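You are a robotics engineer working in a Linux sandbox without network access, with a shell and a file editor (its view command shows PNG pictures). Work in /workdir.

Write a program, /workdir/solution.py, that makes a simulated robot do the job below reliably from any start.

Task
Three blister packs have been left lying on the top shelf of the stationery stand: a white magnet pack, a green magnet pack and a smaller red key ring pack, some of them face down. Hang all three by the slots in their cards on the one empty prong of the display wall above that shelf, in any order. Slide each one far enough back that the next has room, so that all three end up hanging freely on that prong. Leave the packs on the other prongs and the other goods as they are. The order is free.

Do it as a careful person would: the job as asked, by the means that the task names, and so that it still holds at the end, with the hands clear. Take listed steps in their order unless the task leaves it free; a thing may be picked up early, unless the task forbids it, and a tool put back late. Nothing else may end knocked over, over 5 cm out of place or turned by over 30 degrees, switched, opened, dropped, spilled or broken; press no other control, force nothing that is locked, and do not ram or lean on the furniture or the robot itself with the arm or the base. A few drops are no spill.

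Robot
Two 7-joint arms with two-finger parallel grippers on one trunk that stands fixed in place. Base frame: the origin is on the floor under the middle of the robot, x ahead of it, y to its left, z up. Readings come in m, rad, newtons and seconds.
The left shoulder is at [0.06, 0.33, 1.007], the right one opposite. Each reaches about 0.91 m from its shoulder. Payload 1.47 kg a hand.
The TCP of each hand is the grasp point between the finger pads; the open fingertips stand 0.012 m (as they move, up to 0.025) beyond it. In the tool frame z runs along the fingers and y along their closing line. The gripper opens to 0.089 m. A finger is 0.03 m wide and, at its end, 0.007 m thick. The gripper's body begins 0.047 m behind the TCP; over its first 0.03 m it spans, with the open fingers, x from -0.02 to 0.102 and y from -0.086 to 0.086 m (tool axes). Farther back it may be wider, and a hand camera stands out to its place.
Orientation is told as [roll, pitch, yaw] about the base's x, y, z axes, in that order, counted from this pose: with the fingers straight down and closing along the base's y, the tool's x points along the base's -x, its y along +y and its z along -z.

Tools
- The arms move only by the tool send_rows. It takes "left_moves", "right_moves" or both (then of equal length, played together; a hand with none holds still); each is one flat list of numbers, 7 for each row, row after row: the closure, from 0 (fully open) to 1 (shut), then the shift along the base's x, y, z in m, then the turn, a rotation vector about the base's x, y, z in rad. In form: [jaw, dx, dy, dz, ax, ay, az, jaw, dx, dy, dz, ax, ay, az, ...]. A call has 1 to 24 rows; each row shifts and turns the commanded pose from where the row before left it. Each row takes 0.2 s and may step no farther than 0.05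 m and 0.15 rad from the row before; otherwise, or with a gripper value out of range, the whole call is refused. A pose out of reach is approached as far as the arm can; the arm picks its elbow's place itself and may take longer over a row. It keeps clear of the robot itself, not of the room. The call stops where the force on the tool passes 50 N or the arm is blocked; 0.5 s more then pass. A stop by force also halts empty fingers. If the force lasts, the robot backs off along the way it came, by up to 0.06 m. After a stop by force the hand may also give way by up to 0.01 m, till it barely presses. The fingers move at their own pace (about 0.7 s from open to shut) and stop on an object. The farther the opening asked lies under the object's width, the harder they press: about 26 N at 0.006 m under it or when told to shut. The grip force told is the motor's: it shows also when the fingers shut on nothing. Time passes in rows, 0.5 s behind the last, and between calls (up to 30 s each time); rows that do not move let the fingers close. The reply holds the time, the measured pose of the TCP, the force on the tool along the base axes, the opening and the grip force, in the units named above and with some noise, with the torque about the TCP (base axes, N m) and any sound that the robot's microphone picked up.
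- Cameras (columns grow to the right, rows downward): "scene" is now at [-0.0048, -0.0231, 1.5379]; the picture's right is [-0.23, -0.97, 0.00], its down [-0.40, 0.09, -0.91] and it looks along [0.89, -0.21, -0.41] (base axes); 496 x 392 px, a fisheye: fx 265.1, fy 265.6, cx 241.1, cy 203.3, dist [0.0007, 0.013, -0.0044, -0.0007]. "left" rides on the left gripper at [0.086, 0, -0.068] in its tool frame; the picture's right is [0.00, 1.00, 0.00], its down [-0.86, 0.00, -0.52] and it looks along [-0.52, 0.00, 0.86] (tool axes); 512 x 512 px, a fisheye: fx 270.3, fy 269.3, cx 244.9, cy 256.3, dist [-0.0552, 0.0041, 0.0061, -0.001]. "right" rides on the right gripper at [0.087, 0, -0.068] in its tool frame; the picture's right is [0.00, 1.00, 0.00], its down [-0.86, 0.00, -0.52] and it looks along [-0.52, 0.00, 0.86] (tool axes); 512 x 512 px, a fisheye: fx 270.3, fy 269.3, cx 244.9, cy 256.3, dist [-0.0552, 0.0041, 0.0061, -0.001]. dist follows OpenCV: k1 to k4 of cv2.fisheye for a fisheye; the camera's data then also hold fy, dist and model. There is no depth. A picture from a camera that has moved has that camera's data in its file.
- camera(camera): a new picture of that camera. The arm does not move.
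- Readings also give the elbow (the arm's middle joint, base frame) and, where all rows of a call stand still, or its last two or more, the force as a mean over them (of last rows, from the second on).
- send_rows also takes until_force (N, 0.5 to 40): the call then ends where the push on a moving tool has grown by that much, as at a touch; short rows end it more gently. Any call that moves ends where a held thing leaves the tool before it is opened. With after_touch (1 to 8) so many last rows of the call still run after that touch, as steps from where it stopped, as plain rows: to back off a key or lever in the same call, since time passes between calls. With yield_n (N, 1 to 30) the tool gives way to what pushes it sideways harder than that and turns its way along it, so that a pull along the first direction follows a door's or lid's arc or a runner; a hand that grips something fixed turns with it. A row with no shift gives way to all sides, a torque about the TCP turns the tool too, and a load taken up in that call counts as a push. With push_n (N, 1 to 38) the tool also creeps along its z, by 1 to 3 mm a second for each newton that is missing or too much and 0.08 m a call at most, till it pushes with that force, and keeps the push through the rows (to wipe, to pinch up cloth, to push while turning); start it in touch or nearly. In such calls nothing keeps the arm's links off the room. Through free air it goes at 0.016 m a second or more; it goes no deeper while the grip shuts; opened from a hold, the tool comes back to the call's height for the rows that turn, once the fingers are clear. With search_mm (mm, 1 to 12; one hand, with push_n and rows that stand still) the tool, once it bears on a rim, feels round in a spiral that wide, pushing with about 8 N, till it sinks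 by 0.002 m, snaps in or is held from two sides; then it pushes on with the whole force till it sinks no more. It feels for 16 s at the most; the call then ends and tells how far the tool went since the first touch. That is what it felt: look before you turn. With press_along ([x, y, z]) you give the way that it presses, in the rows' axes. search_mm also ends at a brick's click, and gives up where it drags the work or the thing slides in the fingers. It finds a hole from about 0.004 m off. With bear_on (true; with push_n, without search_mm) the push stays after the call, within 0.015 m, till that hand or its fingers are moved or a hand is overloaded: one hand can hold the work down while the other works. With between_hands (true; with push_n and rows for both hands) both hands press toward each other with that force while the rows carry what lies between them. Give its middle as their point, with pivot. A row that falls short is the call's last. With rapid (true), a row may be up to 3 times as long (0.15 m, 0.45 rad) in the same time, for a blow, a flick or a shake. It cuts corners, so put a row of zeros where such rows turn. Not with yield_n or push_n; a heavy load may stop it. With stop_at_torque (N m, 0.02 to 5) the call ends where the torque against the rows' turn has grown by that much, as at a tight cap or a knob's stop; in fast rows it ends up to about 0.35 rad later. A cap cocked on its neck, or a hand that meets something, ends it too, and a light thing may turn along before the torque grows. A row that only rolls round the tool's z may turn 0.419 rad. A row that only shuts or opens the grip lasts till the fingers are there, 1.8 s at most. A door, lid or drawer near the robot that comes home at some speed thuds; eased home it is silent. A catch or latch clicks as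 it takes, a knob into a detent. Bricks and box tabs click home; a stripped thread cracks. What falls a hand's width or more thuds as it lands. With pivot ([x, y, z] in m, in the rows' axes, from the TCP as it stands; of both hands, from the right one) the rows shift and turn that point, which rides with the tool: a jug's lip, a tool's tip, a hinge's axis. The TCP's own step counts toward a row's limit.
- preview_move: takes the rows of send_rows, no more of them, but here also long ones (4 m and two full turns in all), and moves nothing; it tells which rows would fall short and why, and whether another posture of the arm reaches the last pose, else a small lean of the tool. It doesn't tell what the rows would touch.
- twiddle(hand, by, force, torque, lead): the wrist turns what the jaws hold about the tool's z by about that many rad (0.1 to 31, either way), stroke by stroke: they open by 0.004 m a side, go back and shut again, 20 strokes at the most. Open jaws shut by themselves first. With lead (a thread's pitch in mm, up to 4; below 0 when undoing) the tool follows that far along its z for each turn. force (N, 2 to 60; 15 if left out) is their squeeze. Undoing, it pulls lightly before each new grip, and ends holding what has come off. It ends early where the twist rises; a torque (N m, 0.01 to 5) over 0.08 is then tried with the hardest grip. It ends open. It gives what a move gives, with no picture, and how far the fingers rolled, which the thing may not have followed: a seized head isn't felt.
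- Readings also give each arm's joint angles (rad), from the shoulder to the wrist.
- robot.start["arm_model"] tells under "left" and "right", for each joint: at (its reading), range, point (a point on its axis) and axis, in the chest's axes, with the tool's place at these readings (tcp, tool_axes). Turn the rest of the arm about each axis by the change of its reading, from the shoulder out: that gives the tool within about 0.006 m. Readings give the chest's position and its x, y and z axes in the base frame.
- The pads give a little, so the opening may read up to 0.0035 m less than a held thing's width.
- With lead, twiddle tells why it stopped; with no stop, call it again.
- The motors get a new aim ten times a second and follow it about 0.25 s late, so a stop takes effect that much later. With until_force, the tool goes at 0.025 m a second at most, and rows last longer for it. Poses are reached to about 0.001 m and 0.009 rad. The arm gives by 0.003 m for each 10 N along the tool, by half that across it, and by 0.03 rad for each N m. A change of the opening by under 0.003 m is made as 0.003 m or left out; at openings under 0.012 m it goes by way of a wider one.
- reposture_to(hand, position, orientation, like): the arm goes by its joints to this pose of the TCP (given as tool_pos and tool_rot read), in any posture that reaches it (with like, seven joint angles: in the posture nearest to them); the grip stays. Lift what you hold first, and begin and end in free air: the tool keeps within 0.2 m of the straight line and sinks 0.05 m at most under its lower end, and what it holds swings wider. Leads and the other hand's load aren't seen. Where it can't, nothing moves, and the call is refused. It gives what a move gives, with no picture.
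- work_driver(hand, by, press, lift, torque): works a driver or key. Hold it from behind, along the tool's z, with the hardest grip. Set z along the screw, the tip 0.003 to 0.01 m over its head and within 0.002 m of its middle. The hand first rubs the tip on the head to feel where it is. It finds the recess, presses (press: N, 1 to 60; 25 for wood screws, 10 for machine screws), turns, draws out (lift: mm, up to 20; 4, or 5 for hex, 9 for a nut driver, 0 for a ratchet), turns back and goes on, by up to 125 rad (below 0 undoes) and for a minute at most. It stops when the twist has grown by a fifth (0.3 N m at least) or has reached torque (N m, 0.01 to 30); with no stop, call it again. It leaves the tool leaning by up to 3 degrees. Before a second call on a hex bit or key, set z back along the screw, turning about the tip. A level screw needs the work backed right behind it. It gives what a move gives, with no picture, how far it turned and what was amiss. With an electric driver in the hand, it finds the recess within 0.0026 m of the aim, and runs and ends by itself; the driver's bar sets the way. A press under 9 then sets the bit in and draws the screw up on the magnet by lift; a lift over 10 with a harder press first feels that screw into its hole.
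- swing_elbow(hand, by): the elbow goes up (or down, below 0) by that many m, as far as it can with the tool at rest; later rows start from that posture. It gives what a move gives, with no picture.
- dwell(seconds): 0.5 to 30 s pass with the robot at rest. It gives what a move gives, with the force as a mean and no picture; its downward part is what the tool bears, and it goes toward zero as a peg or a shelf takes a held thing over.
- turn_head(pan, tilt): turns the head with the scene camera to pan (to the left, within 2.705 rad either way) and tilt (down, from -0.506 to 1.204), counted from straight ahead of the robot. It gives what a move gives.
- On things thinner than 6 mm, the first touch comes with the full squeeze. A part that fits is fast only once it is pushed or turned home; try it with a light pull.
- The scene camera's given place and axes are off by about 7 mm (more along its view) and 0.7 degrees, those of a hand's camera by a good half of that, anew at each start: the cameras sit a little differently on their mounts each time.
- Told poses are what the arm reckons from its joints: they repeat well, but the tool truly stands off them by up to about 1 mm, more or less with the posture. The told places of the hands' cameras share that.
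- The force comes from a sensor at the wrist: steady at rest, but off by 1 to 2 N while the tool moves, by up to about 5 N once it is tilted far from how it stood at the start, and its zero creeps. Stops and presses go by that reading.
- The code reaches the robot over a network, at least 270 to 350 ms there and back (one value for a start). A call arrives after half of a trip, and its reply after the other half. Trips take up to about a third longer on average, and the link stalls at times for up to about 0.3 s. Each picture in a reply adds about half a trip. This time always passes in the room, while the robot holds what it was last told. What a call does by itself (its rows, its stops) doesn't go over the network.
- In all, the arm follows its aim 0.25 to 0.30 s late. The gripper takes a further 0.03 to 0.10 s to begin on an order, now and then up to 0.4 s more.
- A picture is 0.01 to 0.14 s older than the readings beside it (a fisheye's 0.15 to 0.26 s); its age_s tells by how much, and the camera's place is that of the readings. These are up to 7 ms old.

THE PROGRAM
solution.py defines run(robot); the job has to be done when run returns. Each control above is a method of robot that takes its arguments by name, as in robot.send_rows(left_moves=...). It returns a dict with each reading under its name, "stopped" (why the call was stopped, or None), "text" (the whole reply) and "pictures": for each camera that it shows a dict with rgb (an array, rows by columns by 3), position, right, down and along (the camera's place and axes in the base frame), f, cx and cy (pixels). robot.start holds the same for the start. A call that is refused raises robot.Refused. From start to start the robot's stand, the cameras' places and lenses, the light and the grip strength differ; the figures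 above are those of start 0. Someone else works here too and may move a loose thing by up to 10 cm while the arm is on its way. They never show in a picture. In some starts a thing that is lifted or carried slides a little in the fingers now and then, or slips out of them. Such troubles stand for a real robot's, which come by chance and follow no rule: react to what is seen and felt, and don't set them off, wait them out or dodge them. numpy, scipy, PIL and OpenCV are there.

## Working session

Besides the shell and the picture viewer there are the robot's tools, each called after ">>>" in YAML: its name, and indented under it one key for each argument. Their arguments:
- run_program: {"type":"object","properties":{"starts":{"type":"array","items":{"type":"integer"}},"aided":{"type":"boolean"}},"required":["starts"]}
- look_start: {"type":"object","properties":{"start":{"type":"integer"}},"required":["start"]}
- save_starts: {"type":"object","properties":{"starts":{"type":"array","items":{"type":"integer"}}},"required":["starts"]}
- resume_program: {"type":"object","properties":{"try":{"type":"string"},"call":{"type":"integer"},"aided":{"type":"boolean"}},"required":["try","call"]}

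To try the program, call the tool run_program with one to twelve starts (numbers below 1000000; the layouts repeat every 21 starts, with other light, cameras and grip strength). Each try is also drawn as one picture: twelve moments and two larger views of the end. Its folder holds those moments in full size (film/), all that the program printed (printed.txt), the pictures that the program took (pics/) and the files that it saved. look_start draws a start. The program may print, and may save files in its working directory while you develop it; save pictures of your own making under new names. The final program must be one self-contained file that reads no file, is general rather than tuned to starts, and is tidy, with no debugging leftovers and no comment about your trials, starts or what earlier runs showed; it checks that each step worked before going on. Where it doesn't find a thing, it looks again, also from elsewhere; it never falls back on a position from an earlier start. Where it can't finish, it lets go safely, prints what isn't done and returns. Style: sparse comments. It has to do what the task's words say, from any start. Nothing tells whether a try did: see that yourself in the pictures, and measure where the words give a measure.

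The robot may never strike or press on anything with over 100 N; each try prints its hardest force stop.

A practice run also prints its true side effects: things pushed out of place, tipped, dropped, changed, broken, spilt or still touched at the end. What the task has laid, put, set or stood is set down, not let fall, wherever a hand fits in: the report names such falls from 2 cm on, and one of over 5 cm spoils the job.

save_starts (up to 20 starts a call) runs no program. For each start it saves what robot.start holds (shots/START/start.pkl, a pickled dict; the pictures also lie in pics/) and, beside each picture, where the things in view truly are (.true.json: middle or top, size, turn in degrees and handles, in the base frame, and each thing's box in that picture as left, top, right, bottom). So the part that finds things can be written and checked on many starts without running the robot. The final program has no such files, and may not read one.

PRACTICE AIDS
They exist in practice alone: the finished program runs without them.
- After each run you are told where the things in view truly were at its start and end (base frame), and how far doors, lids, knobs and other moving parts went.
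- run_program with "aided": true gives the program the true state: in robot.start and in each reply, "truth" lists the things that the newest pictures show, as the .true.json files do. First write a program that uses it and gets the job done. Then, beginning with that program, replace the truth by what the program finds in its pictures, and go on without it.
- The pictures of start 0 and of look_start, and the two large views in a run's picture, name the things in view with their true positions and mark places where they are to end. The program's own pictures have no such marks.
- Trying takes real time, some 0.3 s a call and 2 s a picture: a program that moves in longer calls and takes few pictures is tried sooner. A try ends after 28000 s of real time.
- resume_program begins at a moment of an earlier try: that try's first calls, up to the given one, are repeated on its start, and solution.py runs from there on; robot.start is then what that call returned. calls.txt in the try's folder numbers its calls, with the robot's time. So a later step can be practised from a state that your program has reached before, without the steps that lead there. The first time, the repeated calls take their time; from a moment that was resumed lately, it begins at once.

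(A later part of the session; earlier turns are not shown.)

>>> run_program:
  starts: [300,301,302,303,304,305,306,307,308,309,310,311]

```text
start 300: the program ran to its end; ended at 374 s after 202 calls; force stops 0; side effects: none; picture: runs/028_start300/film.png
truly, at the start (base frame, m): magnet pack middle [0.56, 0.28, 0.785], turned 180.0 degrees; empty shop hook top [0.67, 0.05, 1.24], turned -90.0 degrees; magnet pack middle [0.53, -0.058, 0.785], turned 180.0 degrees; key ring pack middle [0.53, -0.218, 0.785], turned 180.0 degrees; eraser pack middle [0.649, -0.113, 1.402], turned -90.0 degrees; twine pack middle [0.649, 0.212, 1.402], turned -90.0 degrees; key tag pack middle [0.649, -0.113, 1.162], turned -90.0 degrees; padlock pack middle [0.649, 0.05, 1.402], turned -90.0 degrees; twine pack middle [0.648, -0.275, 1.402], turned -90.0 degrees; binder clip pack middle [0.649, 0.212, 1.162], turned -90.0 degrees; binder clip pack middle [0.648, -0.275, 1.162], turned -90.0 degrees; binder clip pack middle [0.679, 0.212, 1.162], turned -90.0 degrees; eraser pack middle [0.649, 0.375, 1.402], turned -90.0 degrees; binder clip pack middle [0.678, -0.275, 1.162], turned -90.0 degrees
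truly, at the end (base frame, m): magnet pack middle [0.639, 0.05, 1.162], turned -90.0 degrees; empty shop hook top [0.67, 0.05, 1.24], turned -90.0 degrees; magnet pack middle [0.688, 0.051, 1.162], turned -90.0 degrees; key ring pack middle [0.664, 0.049, 1.192], turned -90.0 degrees; key tag pack middle [0.649, 0.375, 1.162], turned -90.0 degrees; sticky notes middle [0.474, -0.346, 0.805], turned -87.0 degrees; sticky notes middle [0.474, 0.317, 0.805], turned -86.0 degrees; sticky notes middle [0.474, -0.346, 0.795], turned -87.0 degrees; magnet pack middle [0.648, -0.438, 1.162], turned -90.0 degrees; sticky notes middle [0.474, 0.317, 0.795], turned -86.0 degrees; binder clip pack middle [0.648, -0.275, 1.162], turned -90.0 degrees; sticky notes middle [0.475, 0.413, 0.795], turned -93.0 degrees; sticky notes middle [0.474, -0.346, 0.785], turned -87.0 degrees; sticky notes middle [0.474, 0.317, 0.785], turned -86.0 degrees; sticky notes middle [0.475, 0.413, 0.785], turned -93.0 degrees; binder clip pack middle [0.649, 0.212, 1.162], turned -90.0 degrees
The green magnet pack hangs on the prong.
The white magnet pack hangs on the prong.
The red key ring pack hangs on the prong.

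start 301: the program ran to its end; ended at 399 s after 203 calls; force stops 0; side effects: none; picture: runs/028_start301/film.png
truly, at the start (base frame, m): magnet pack middle [0.61, 0.23, 0.785], turned 180.0 degrees; empty shop hook top [0.72, 0.0, 1.24], turned -90.0 degrees; magnet pack middle [0.58, -0.108, 0.785], turned 180.0 degrees; key ring pack middle [0.58, -0.268, 0.785], turned 180.0 degrees; twine pack middle [0.699, 0.162, 1.402], turned -90.0 degrees; padlock pack middle [0.699, 0.0, 1.402], turned -90.0 degrees; eraser pack middle [0.699, -0.163, 1.402], turned -90.0 degrees; binder clip pack middle [0.699, 0.162, 1.162], turned -90.0 degrees; key tag pack middle [0.699, -0.163, 1.162], turned -90.0 degrees; padlock pack middle [0.729, 0.0, 1.402], turned -90.0 degrees
truly, at the end (base frame, m): magnet pack middle [0.695, 0.0, 1.162], turned -90.0 degrees; empty shop hook top [0.72, 0.0, 1.24], turned -90.0 degrees; magnet pack middle [0.743, -0.001, 1.162], turned -90.0 degrees; key ring pack middle [0.721, 0.0, 1.192], turned -90.0 degrees; sticky notes middle [0.524, -0.396, 0.805], turned -87.0 degrees; sticky notes middle [0.525, 0.363, 0.795], turned -93.0 degrees; sticky notes middle [0.524, 0.267, 0.805], turned -86.0 degrees; sticky notes middle [0.524, -0.396, 0.795], turned -87.0 degrees; sticky notes middle [0.525, 0.363, 0.785], turned -93.0 degrees; sticky notes middle [0.524, 0.267, 0.795], turned -86.0 degrees; sticky notes middle [0.524, -0.396, 0.785], turned -87.0 degrees; sticky notes middle [0.525, 0.459, 0.795], turned -93.0 degrees; key tag pack middle [0.699, 0.325, 1.162], turned -90.0 degrees; binder clip pack middle [0.698, -0.325, 1.162], turned -90.0 degrees; sticky notes middle [0.524, 0.267, 0.785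], turned -86.0 degrees; sticky notes middle [0.525, 0.459, 0.785], turned -93.0 degrees
The green magnet pack hangs on the prong.
The white magnet pack hangs on the prong.
The red key ring pack hangs on the prong.

start 302: the program ran to its end; ended at 380 s after 196 calls; force stops 0; side effects: none; picture: runs/028_start302/film.png
truly, at the start (base frame, m): magnet pack middle [0.56, 0.28, 0.785], turned 180.0 degrees; empty shop hook top [0.67, 0.05, 1.24], turned -90.0 degrees; magnet pack middle [0.53, -0.058, 0.785], turned 180.0 degrees; key ring pack middle [0.53, -0.218, 0.785], turned 180.0 degrees; eraser pack middle [0.649, -0.113, 1.402], turned -90.0 degrees; padlock pack middle [0.649, 0.05, 1.402], turned -90.0 degrees; twine pack middle [0.649, 0.212, 1.402], turned -90.0 degrees; key tag pack middle [0.649, -0.113, 1.162], turned -90.0 degrees; padlock pack middle [0.679, 0.05, 1.402], turned -90.0 degrees; binder clip pack middle [0.649, 0.212, 1.162], turned -90.0 degrees; twine pack middle [0.648, -0.275, 1.402], turned -90.0 degrees; binder clip pack middle [0.648, -0.275, 1.162], turned -90.0 degrees; binder clip pack middle [0.679, 0.212, 1.162], turned -90.0 degrees; binder clip pack middle [0.678, -0.275, 1.162], turned -90.0 degrees; eraser pack middle [0.649, 0.375, 1.402], turned -90.0 degrees
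truly, at the end (base frame, m): magnet pack middle [0.641, 0.05, 1.162], turned -90.0 degrees; empty shop hook top [0.67, 0.05, 1.24], turned -90.0 degrees; magnet pack middle [0.691, 0.05, 1.162], turned -90.0 degrees; key ring pack middle [0.666, 0.049, 1.192], turned -90.0 degrees; key tag pack middle [0.649, 0.375, 1.162], turned -90.0 degrees; sticky notes middle [0.474, -0.346, 0.805], turned -87.0 degrees; sticky notes middle [0.474, 0.317, 0.805], turned -86.0 degrees; sticky notes middle [0.474, -0.346, 0.795], turned -87.0 degrees; sticky notes middle [0.474, 0.317, 0.795], turned -86.0 degrees; magnet pack middle [0.648, -0.438, 1.162], turned -90.0 degrees; sticky notes middle [0.475, 0.413, 0.795], turned -93.0 degrees; binder clip pack middle [0.648, -0.275, 1.162], turned -90.0 degrees; sticky notes middle [0.474, -0.346, 0.785], turned -87.0 degrees; sticky notes middle [0.474, 0.317, 0.785], turned -86.0 degrees; sticky notes middle [0.475, 0.413, 0.785], turned -93.0 degrees; binder clip pack middle [0.649, 0.212, 1.162], turned -90.0 degrees
The green magnet pack hangs on the prong.
The white magnet pack hangs on the prong.
The red key ring pack hangs on the prong.

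start 303: the program ran to its end; ended at 463 s after 247 calls; force stops 0; side effects: none; picture: runs/028_start303/film.png
truly, at the start (base frame, m): magnet pack middle [0.61, 0.23, 0.785], turned 180.0 degrees; magnet pack middle [0.58, -0.108, 0.785], turned 180.0 degrees; key ring pack middle [0.58, -0.268, 0.785], turned 180.0 degrees; padlock pack middle [0.699, 0.0, 1.402], turned -90.0 degrees; eraser pack middle [0.699, -0.163, 1.402], turned -90.0 degrees; binder clip pack middle [0.699, 0.162, 1.162], turned -90.0 degrees
truly, at the end (base frame, m): magnet pack middle [0.691, 0.0, 1.162], turned -90.0 degrees; empty shop hook top [0.72, 0.0, 1.24], turned -90.0 degrees; magnet pack middle [0.738, 0.0, 1.162], turned -90.0 degrees; key ring pack middle [0.716, 0.0, 1.192], turned -90.0 degrees; sticky notes middle [0.524, -0.396, 0.805], turned -87.0 degrees; sticky notes middle [0.525, 0.363, 0.795], turned -93.0 degrees; sticky notes middle [0.524, -0.396, 0.795], turned -87.0 degrees; sticky notes middle [0.524, 0.267, 0.805], turned -86.0 degrees; sticky notes middle [0.525, 0.363, 0.785], turned -93.0 degrees; sticky notes middle [0.524, -0.396, 0.785], turned -87.0 degrees; sticky notes middle [0.524, 0.267, 0.795], turned -86.0 degrees; sticky notes middle [0.525, 0.459, 0.795], turned -93.0 degrees; binder clip pack middle [0.698, -0.325, 1.162], turned -90.0 degrees; key tag pack middle [0.699, 0.325, 1.162], turned -90.0 degrees; sticky notes middle [0.524, 0.267, 0.785], turned -86.0 degrees; sticky notes middle [0.525, 0.459, 0.785], turned -93.0 degrees
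Setback: right arm: stopped in row 16 (right hand): the held thing left the tool; the commanded pose is now the measured one
Setback: the green magnet pack is not seen hanging
The green magnet pack hangs on the prong.
The white magnet pack hangs on the prong.
The red key ring pack hangs on the prong.

start 304: the program ran to its end; ended at 381 s after 202 calls; force stops 0; side effects: none; picture: runs/028_start304/film.png
truly, at the start (base frame, m): magnet pack middle [0.56, 0.28, 0.785], turned 180.0 degrees; empty shop hook top [0.67, 0.05, 1.24], turned -90.0 degrees; magnet pack middle [0.53, -0.058, 0.785], turned 180.0 degrees; key ring pack middle [0.53, -0.218, 0.785], turned 180.0 degrees; eraser pack middle [0.649, -0.113, 1.402], turned -90.0 degrees; padlock pack middle [0.649, 0.05, 1.402], turned -90.0 degrees; twine pack middle [0.649, 0.212, 1.402], turned -90.0 degrees; key tag pack middle [0.649, -0.113, 1.162], turned -90.0 degrees; twine pack middle [0.648, -0.275, 1.402], turned -90.0 degrees; binder clip pack middle [0.649, 0.212, 1.162], turned -90.0 degrees; padlock pack middle [0.679, 0.05, 1.402], turned -90.0 degrees; binder clip pack middle [0.648, -0.275, 1.162], turned -90.0 degrees; binder clip pack middle [0.679, 0.212, 1.162], turned -90.0 degrees; eraser pack middle [0.649, 0.375, 1.402], turned -90.0 degrees; binder clip pack middle [0.678, -0.275, 1.162], turned -90.0 degrees
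truly, at the end (base frame, m): magnet pack middle [0.644, 0.049, 1.162], turned -90.0 degrees; empty shop hook top [0.67, 0.05, 1.24], turned -90.0 degrees; magnet pack middle [0.691, 0.05, 1.162], turned -90.0 degrees; key ring pack middle [0.669, 0.05, 1.192], turned -90.0 degrees; sticky notes middle [0.474, -0.346, 0.805], turned -87.0 degrees; key tag pack middle [0.649, 0.375, 1.162], turned -90.0 degrees; sticky notes middle [0.474, 0.317, 0.805], turned -86.0 degrees; magnet pack middle [0.648, -0.438, 1.162], turned -90.0 degrees; sticky notes middle [0.474, -0.346, 0.795], turned -87.0 degrees; binder clip pack middle [0.648, -0.275, 1.162], turned -90.0 degrees; sticky notes middle [0.474, 0.317, 0.795], turned -86.0 degrees; sticky notes middle [0.475, 0.413, 0.795], turned -93.0 degrees; sticky notes middle [0.474, -0.346, 0.785], turned -87.0 degrees; sticky notes middle [0.474, 0.317, 0.785], turned -86.0 degrees; sticky notes middle [0.475, 0.413, 0.785], turned -93.0 degrees; binder clip pack middle [0.649, 0.212, 1.162], turned -90.0 degrees
The green magnet pack hangs on the prong.
The white magnet pack hangs on the prong.
The red key ring pack hangs on the prong.

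start 305: the program ran to its end; ended at 369 s after 196 calls; force stops 0; side effects: none; picture: runs/028_start305/film.png
truly, at the start (base frame, m): magnet pack middle [0.61, 0.23, 0.785], turned 180.0 degrees; empty shop hook top [0.72, 0.0, 1.24], turned -90.0 degrees; magnet pack middle [0.58, -0.108, 0.785], turned 180.0 degrees; key ring pack middle [0.58, -0.268, 0.785], turned 180.0 degrees; eraser pack middle [0.699, -0.163, 1.402], turned -90.0 degrees; twine pack middle [0.699, 0.162, 1.402], turned -90.0 degrees; padlock pack middle [0.699, 0.0, 1.402], turned -90.0 degrees; key tag pack middle [0.699, -0.163, 1.162], turned -90.0 degrees; binder clip pack middle [0.699, 0.162, 1.162], turned -90.0 degrees
truly, at the end (base frame, m): magnet pack middle [0.696, -0.001, 1.162], turned -90.0 degrees; empty shop hook top [0.72, 0.0, 1.24], turned -90.0 degrees; magnet pack middle [0.741, -0.001, 1.162], turned -90.0 degrees; key ring pack middle [0.719, -0.001, 1.192], turned -90.0 degrees; sticky notes middle [0.524, -0.396, 0.805], turned -87.0 degrees; sticky notes middle [0.525, 0.363, 0.795], turned -93.0 degrees; sticky notes middle [0.524, 0.267, 0.805], turned -86.0 degrees; sticky notes middle [0.524, -0.396, 0.795], turned -87.0 degrees; sticky notes middle [0.525, 0.363, 0.785], turned -93.0 degrees; sticky notes middle [0.524, 0.267, 0.795], turned -86.0 degrees; sticky notes middle [0.524, -0.396, 0.785], turned -87.0 degrees; sticky notes middle [0.525, 0.459, 0.795], turned -93.0 degrees; key tag pack middle [0.699, 0.325, 1.162], turned -90.0 degrees; sticky notes middle [0.524, 0.267, 0.785], turned -86.0 degrees; binder clip pack middle [0.698, -0.325, 1.162], turned -90.0 degrees; sticky notes middle [0.525,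 0.459, 0.785], turned -93.0 degrees
The green magnet pack hangs on the prong.
The white magnet pack hangs on the prong.
The red key ring pack hangs on the prong.

start 306: the program ran to its end; ended at 370 s after 196 calls; force stops 0; side effects: none; picture: runs/028_start306/film.png
truly, at the start (base frame, m): magnet pack middle [0.56, 0.28, 0.785], turned 180.0 degrees; empty shop hook top [0.67, 0.05, 1.24], turned -90.0 degrees; magnet pack middle [0.53, -0.058, 0.785], turned 180.0 degrees; key ring pack middle [0.53, -0.218, 0.785], turned 180.0 degrees; eraser pack middle [0.649, -0.113, 1.402], turned -90.0 degrees; key tag pack middle [0.649, -0.113, 1.162], turned -90.0 degrees; padlock pack middle [0.649, 0.05, 1.402], turned -90.0 degrees; twine pack middle [0.649, 0.212, 1.402], turned -90.0 degrees; twine pack middle [0.648, -0.275, 1.402], turned -90.0 degrees; binder clip pack middle [0.649, 0.212, 1.162], turned -90.0 degrees; padlock pack middle [0.679, 0.05, 1.402], turned -90.0 degrees; binder clip pack middle [0.648, -0.275, 1.162], turned -90.0 degrees; binder clip pack middle [0.679, 0.212, 1.162], turned -90.0 degrees; eraser pack middle [0.649, 0.375, 1.402], turned -90.0 degrees; binder clip pack middle [0.678, -0.275, 1.162], turned -90.0 degrees
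truly, at the end (base frame, m): magnet pack middle [0.644, 0.05, 1.162], turned -89.0 degrees; empty shop hook top [0.67, 0.05, 1.24], turned -90.0 degrees; magnet pack middle [0.692, 0.049, 1.162], turned -90.0 degrees; key ring pack middle [0.669, 0.049, 1.192], turned -89.0 degrees; sticky notes middle [0.474, -0.346, 0.805], turned -87.0 degrees; sticky notes middle [0.474, 0.317, 0.805], turned -86.0 degrees; key tag pack middle [0.649, 0.375, 1.162], turned -90.0 degrees; sticky notes middle [0.474, -0.346, 0.795], turned -87.0 degrees; magnet pack middle [0.648, -0.438, 1.162], turned -90.0 degrees; binder clip pack middle [0.648, -0.275, 1.162], turned -90.0 degrees; sticky notes middle [0.474, 0.317, 0.795], turned -86.0 degrees; sticky notes middle [0.475, 0.413, 0.795], turned -93.0 degrees; sticky notes middle [0.474, -0.346, 0.785], turned -87.0 degrees; sticky notes middle [0.474, 0.317, 0.785], turned -86.0 degrees; sticky notes middle [0.475, 0.413, 0.785], turned -93.0 degrees; binder clip pack middle [0.649, 0.212, 1.162], turned -90.0 degrees
The green magnet pack hangs on the prong.
The white magnet pack hangs on the prong.
The red key ring pack hangs on the prong.

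start 307: the program ran to its end; ended at 604 s after 309 calls; force stops 0; side effects: none; picture: runs/028_start307/film.png
truly, at the start (base frame, m): magnet pack middle [0.61, 0.23, 0.785], turned 180.0 degrees; empty shop hook top [0.72, 0.0, 1.24], turned -90.0 degrees; magnet pack middle [0.58, -0.108, 0.785], turned 180.0 degrees; key ring pack middle [0.58, -0.268, 0.785], turned 180.0 degrees; eraser pack middle [0.699, -0.163, 1.402], turned -90.0 degrees; twine pack middle [0.699, 0.162, 1.402], turned -90.0 degrees; padlock pack middle [0.699, 0.0, 1.402], turned -90.0 degrees; key tag pack middle [0.699, -0.163, 1.162], turned -90.0 degrees; binder clip pack middle [0.699, 0.162, 1.162], turned -90.0 degrees
truly, at the end (base frame, m): magnet pack middle [0.692, -0.001, 1.162], turned -90.0 degrees; empty shop hook top [0.72, 0.0, 1.24], turned -90.0 degrees; magnet pack middle [0.741, -0.001, 1.162], turned -90.0 degrees; key ring pack middle [0.715, -0.001, 1.192], turned -90.0 degrees; sticky notes middle [0.524, -0.396, 0.805], turned -87.0 degrees; sticky notes middle [0.524, -0.396, 0.795], turned -87.0 degrees; sticky notes middle [0.525, 0.363, 0.795], turned -93.0 degrees; sticky notes middle [0.524, 0.267, 0.805], turned -86.0 degrees; sticky notes middle [0.524, -0.396, 0.785], turned -87.0 degrees; sticky notes middle [0.525, 0.363, 0.785], turned -93.0 degrees; sticky notes middle [0.524, 0.267, 0.795], turned -86.0 degrees; binder clip pack middle [0.698, -0.325, 1.162], turned -90.0 degrees; sticky notes middle [0.525, 0.459, 0.795], turned -93.0 degrees; key tag pack middle [0.699, 0.325, 1.162], turned -90.0 degrees; sticky notes middle [0.524, 0.267, 0.785], turned -86.0 degrees; sticky notes middle [0.525,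 0.459, 0.785], turned -93.0 degrees
Setback: right arm: stopped in row 17 (right hand): the held thing left the tool; the commanded pose is now the measured one
Setback: the green magnet pack is not seen hanging
Setback: the red key ring pack is not where it should be
Setback: right arm: stopped in row 19 (right hand): the held thing left the tool; the commanded pose is now the measured one
Setback: the red key ring pack is not seen hanging
The green magnet pack hangs on the prong.
The white magnet pack hangs on the prong.
The red key ring pack hangs on the prong.

start 308: the program ran to its end; ended at 452 s after 225 calls; force stops 0; side effects: none; picture: runs/028_start308/film.png
truly, at the start (base frame, m): magnet pack middle [0.61, 0.231, 0.785], turned -180.0 degrees; empty shop hook top [0.72, 0.0, 1.24], turned -90.0 degrees; magnet pack middle [0.58, -0.108, 0.785], turned -180.0 degrees; key ring pack middle [0.58, -0.268, 0.785], turned -180.0 degrees; padlock pack middle [0.699, 0.0, 1.402], turned -90.0 degrees; eraser pack middle [0.699, -0.162, 1.402], turned -90.0 degrees; binder clip pack middle [0.699, 0.162, 1.162], turned -90.0 degrees; key tag pack middle [0.699, -0.162, 1.162], turned -90.0 degrees
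truly, at the end (base frame, m): magnet pack middle [0.716, 0.0, 1.162], turned -90.0 degrees; empty shop hook top [0.72, 0.0, 1.24], turned -90.0 degrees; magnet pack middle [0.741, -0.001, 1.162], turned -90.0 degrees; key ring pack middle [0.693, 0.0, 1.192], turned -90.0 degrees; sticky notes middle [0.524, -0.396, 0.805], turned -87.0 degrees; sticky notes middle [0.524, -0.396, 0.795], turned -87.0 degrees; sticky notes middle [0.525, 0.363, 0.795], turned -93.0 degrees; sticky notes middle [0.524, 0.267, 0.805], turned -86.0 degrees; sticky notes middle [0.524, -0.396, 0.785], turned -87.0 degrees; sticky notes middle [0.525, 0.363, 0.785], turned -93.0 degrees; sticky notes middle [0.524, 0.267, 0.795], turned -86.0 degrees; sticky notes middle [0.524, 0.459, 0.795], turned -93.0 degrees; binder clip pack middle [0.699, -0.325, 1.162], turned -90.0 degrees; key tag pack middle [0.699, 0.325, 1.162], turned -90.0 degrees; sticky notes middle [0.524, 0.267, 0.785], turned -86.0 degrees; sticky notes middle [0.524, 0.459, 0.785], turned -93.0 degrees
Setback: the red key ring pack is not where it should be
The green magnet pack hangs on the prong.
The white magnet pack hangs on the prong.
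The red key ring pack hangs on the prong.

start 309: the program ran to its end; ended at 410 s after 212 calls; force stops 0; side effects: none; picture: runs/028_start309/film.png
truly, at the start (base frame, m): magnet pack middle [0.61, 0.23, 0.785], turned 180.0 degrees; empty shop hook top [0.72, 0.0, 1.24], turned -90.0 degrees; magnet pack middle [0.58, -0.108, 0.785], turned 180.0 degrees; key ring pack middle [0.58, -0.268, 0.785], turned 180.0 degrees; twine pack middle [0.699, 0.162, 1.402], turned -90.0 degrees; padlock pack middle [0.699, 0.0, 1.402], turned -90.0 degrees; eraser pack middle [0.699, -0.163, 1.402], turned -90.0 degrees; binder clip pack middle [0.699, 0.162, 1.162], turned -90.0 degrees; key tag pack middle [0.699, -0.163, 1.162], turned -90.0 degrees
truly, at the end (base frame, m): magnet pack middle [0.694, 0.001, 1.162], turned -90.0 degrees; empty shop hook top [0.72, 0.0, 1.24], turned -90.0 degrees; magnet pack middle [0.742, 0.0, 1.162], turned -90.0 degrees; key ring pack middle [0.719, 0.0, 1.192], turned -90.0 degrees; sticky notes middle [0.524, -0.396, 0.805], turned -87.0 degrees; sticky notes middle [0.525, 0.363, 0.795], turned -93.0 degrees; sticky notes middle [0.524, 0.267, 0.805], turned -86.0 degrees; sticky notes middle [0.524, -0.396, 0.795], turned -87.0 degrees; sticky notes middle [0.525, 0.363, 0.785], turned -93.0 degrees; sticky notes middle [0.524, 0.267, 0.795], turned -86.0 degrees; sticky notes middle [0.524, -0.396, 0.785], turned -87.0 degrees; sticky notes middle [0.525, 0.459, 0.795], turned -93.0 degrees; key tag pack middle [0.699, 0.325, 1.162], turned -90.0 degrees; binder clip pack middle [0.698, -0.325, 1.162], turned -90.0 degrees; sticky notes middle [0.524, 0.267, 0.785], turned -86.0 degrees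; sticky notes middle [0.525, 0.459, 0.785], turned -93.0 degrees
Setback: the green magnet pack has moved
The green magnet pack hangs on the prong.
The white magnet pack hangs on the prong.
The red key ring pack hangs on the prong.

start 310: the program ran to its end; ended at 391 s after 196 calls; force stops 0; side effects: none; picture: runs/028_start310/film.png
truly, at the start (base frame, m): magnet pack middle [0.61, 0.23, 0.785], turned 180.0 degrees; empty shop hook top [0.72, 0.0, 1.24], turned -90.0 degrees; magnet pack middle [0.58, -0.108, 0.785], turned 180.0 degrees; key ring pack middle [0.58, -0.268, 0.785], turned 180.0 degrees; twine pack middle [0.699, 0.162, 1.402], turned -90.0 degrees; eraser pack middle [0.699, -0.163, 1.402], turned -90.0 degrees; padlock pack middle [0.699, 0.0, 1.402], turned -90.0 degrees; binder clip pack middle [0.699, 0.162, 1.162], turned -90.0 degrees; key tag pack middle [0.699, -0.163, 1.162], turned -90.0 degrees
truly, at the end (base frame, m): magnet pack middle [0.695, 0.0, 1.162], turned -90.0 degrees; empty shop hook top [0.72, 0.0, 1.24], turned -90.0 degrees; magnet pack middle [0.742, -0.001, 1.162], turned -90.0 degrees; key ring pack middle [0.719, 0.0, 1.192], turned -90.0 degrees; sticky notes middle [0.524, -0.396, 0.805], turned -87.0 degrees; sticky notes middle [0.525, 0.363, 0.795], turned -93.0 degrees; sticky notes middle [0.524, -0.396, 0.795], turned -87.0 degrees; sticky notes middle [0.524, 0.267, 0.805], turned -86.0 degrees; sticky notes middle [0.525, 0.363, 0.785], turned -93.0 degrees; sticky notes middle [0.524, -0.396, 0.785], turned -87.0 degrees; sticky notes middle [0.524, 0.267, 0.795], turned -86.0 degrees; sticky notes middle [0.525, 0.459, 0.795], turned -93.0 degrees;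 binder clip pack middle [0.698, -0.325, 1.162], turned -90.0 degrees; key tag pack middle [0.699, 0.325, 1.162], turned -90.0 degrees; sticky notes middle [0.524, 0.267, 0.785], turned -86.0 degrees; sticky notes middle [0.525, 0.459, 0.785], turned -93.0 degrees
The green magnet pack hangs on the prong.
The white magnet pack hangs on the prong.
The red key ring pack hangs on the prong.

start 311: the program ran to its end; ended at 438 s after 239 calls; force stops 0; side effects: none; picture: runs/028_start311/film.png
truly, at the start (base frame, m): magnet pack middle [0.61, 0.23, 0.785], turned 180.0 degrees; empty shop hook top [0.72, 0.0, 1.24], turned -90.0 degrees; magnet pack middle [0.58, -0.108, 0.785], turned 180.0 degrees; key ring pack middle [0.58, -0.268, 0.785], turned 180.0 degrees; twine pack middle [0.699, 0.162, 1.402], turned -90.0 degrees; padlock pack middle [0.699, 0.0, 1.402], turned -90.0 degrees; eraser pack middle [0.699, -0.163, 1.402], turned -90.0 degrees; binder clip pack middle [0.699, 0.162, 1.162], turned -90.0 degrees; key tag pack middle [0.699, -0.163, 1.162], turned -90.0 degrees; padlock pack middle [0.729, 0.0, 1.402], turned -90.0 degrees
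truly, at the end (base frame, m): magnet pack middle [0.688, 0.001, 1.162], turned -90.0 degrees; empty shop hook top [0.72, 0.0, 1.24], turned -90.0 degrees; magnet pack middle [0.736, -0.001, 1.162], turned -90.0 degrees; key ring pack middle [0.713, -0.001, 1.192], turned -90.0 degrees; sticky notes middle [0.524, -0.396, 0.805], turned -87.0 degrees; sticky notes middle [0.525, 0.363, 0.795], turned -93.0 degrees; sticky notes middle [0.524, 0.267, 0.805], turned -86.0 degrees; sticky notes middle [0.524, -0.396, 0.795], turned -87.0 degrees; sticky notes middle [0.525, 0.363, 0.785], turned -93.0 degrees; sticky notes middle [0.524, 0.267, 0.795], turned -86.0 degrees; sticky notes middle [0.524, -0.396, 0.785], turned -87.0 degrees; sticky notes middle [0.525, 0.459, 0.795], turned -93.0 degrees; key tag pack middle [0.699, 0.325, 1.162], turned -90.0 degrees; binder clip pack middle [0.698, -0.325, 1.162], turned -90.0 degrees; sticky notes middle [0.524, 0.267, 0.785], turned -86.0 degrees; sticky notes middle [0.525, 0.459, 0.785], turned -93.0 degrees
Setback: the green magnet pack is not where it should be
Setback: the green magnet pack is not seen hanging
The green magnet pack hangs on the prong.
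The white magnet pack hangs on the prong.
The red key ring pack hangs on the prong.
```

View /workdir/runs/028_start307/film.png

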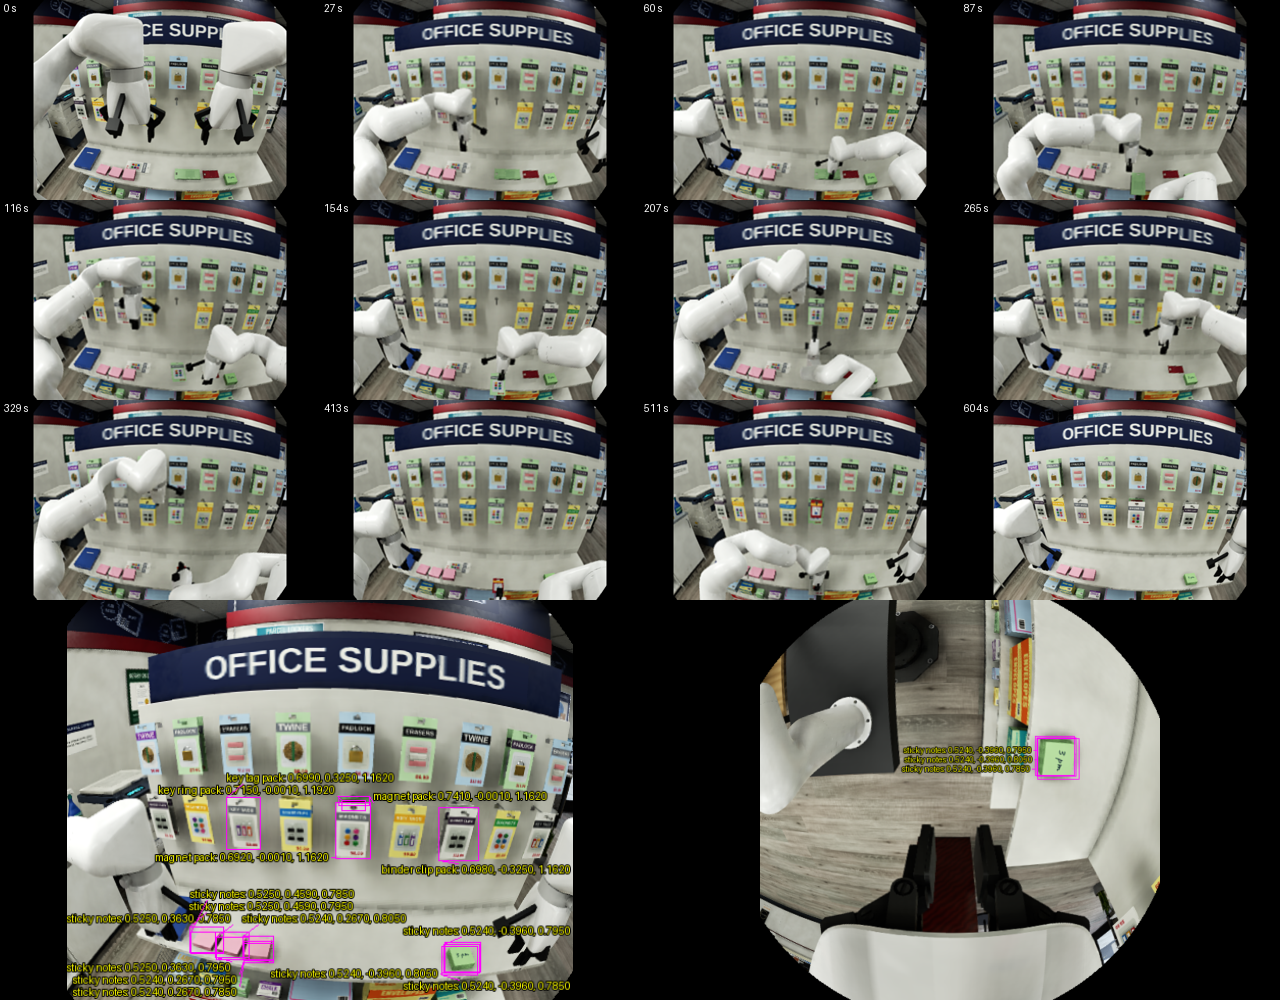

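```bash
cd /workdir; cmp solution.py runs/028_start311/solution.py && cmp solution.py runs/026_start200/solution.py && echo identical; echo "slips:"; grep -c "left the tool" runs/02[68]_*/printed.txt | grep -v ":0"; echo "not where expected:"; grep -lE "not where|has moved" runs/02[68]_*/printed.txt | wc -l; echo "not done:"; grep -l "Not done" runs/02[68]_*/printed.txt | wc -l
```

```text
identical
slips:
runs/026_start207/printed.txt:1
runs/026_start209/printed.txt:2
runs/026_start211/printed.txt:1
runs/028_start303/printed.txt:1
runs/028_start307/printed.txt:2
not where expected:
8
not done:
0
```

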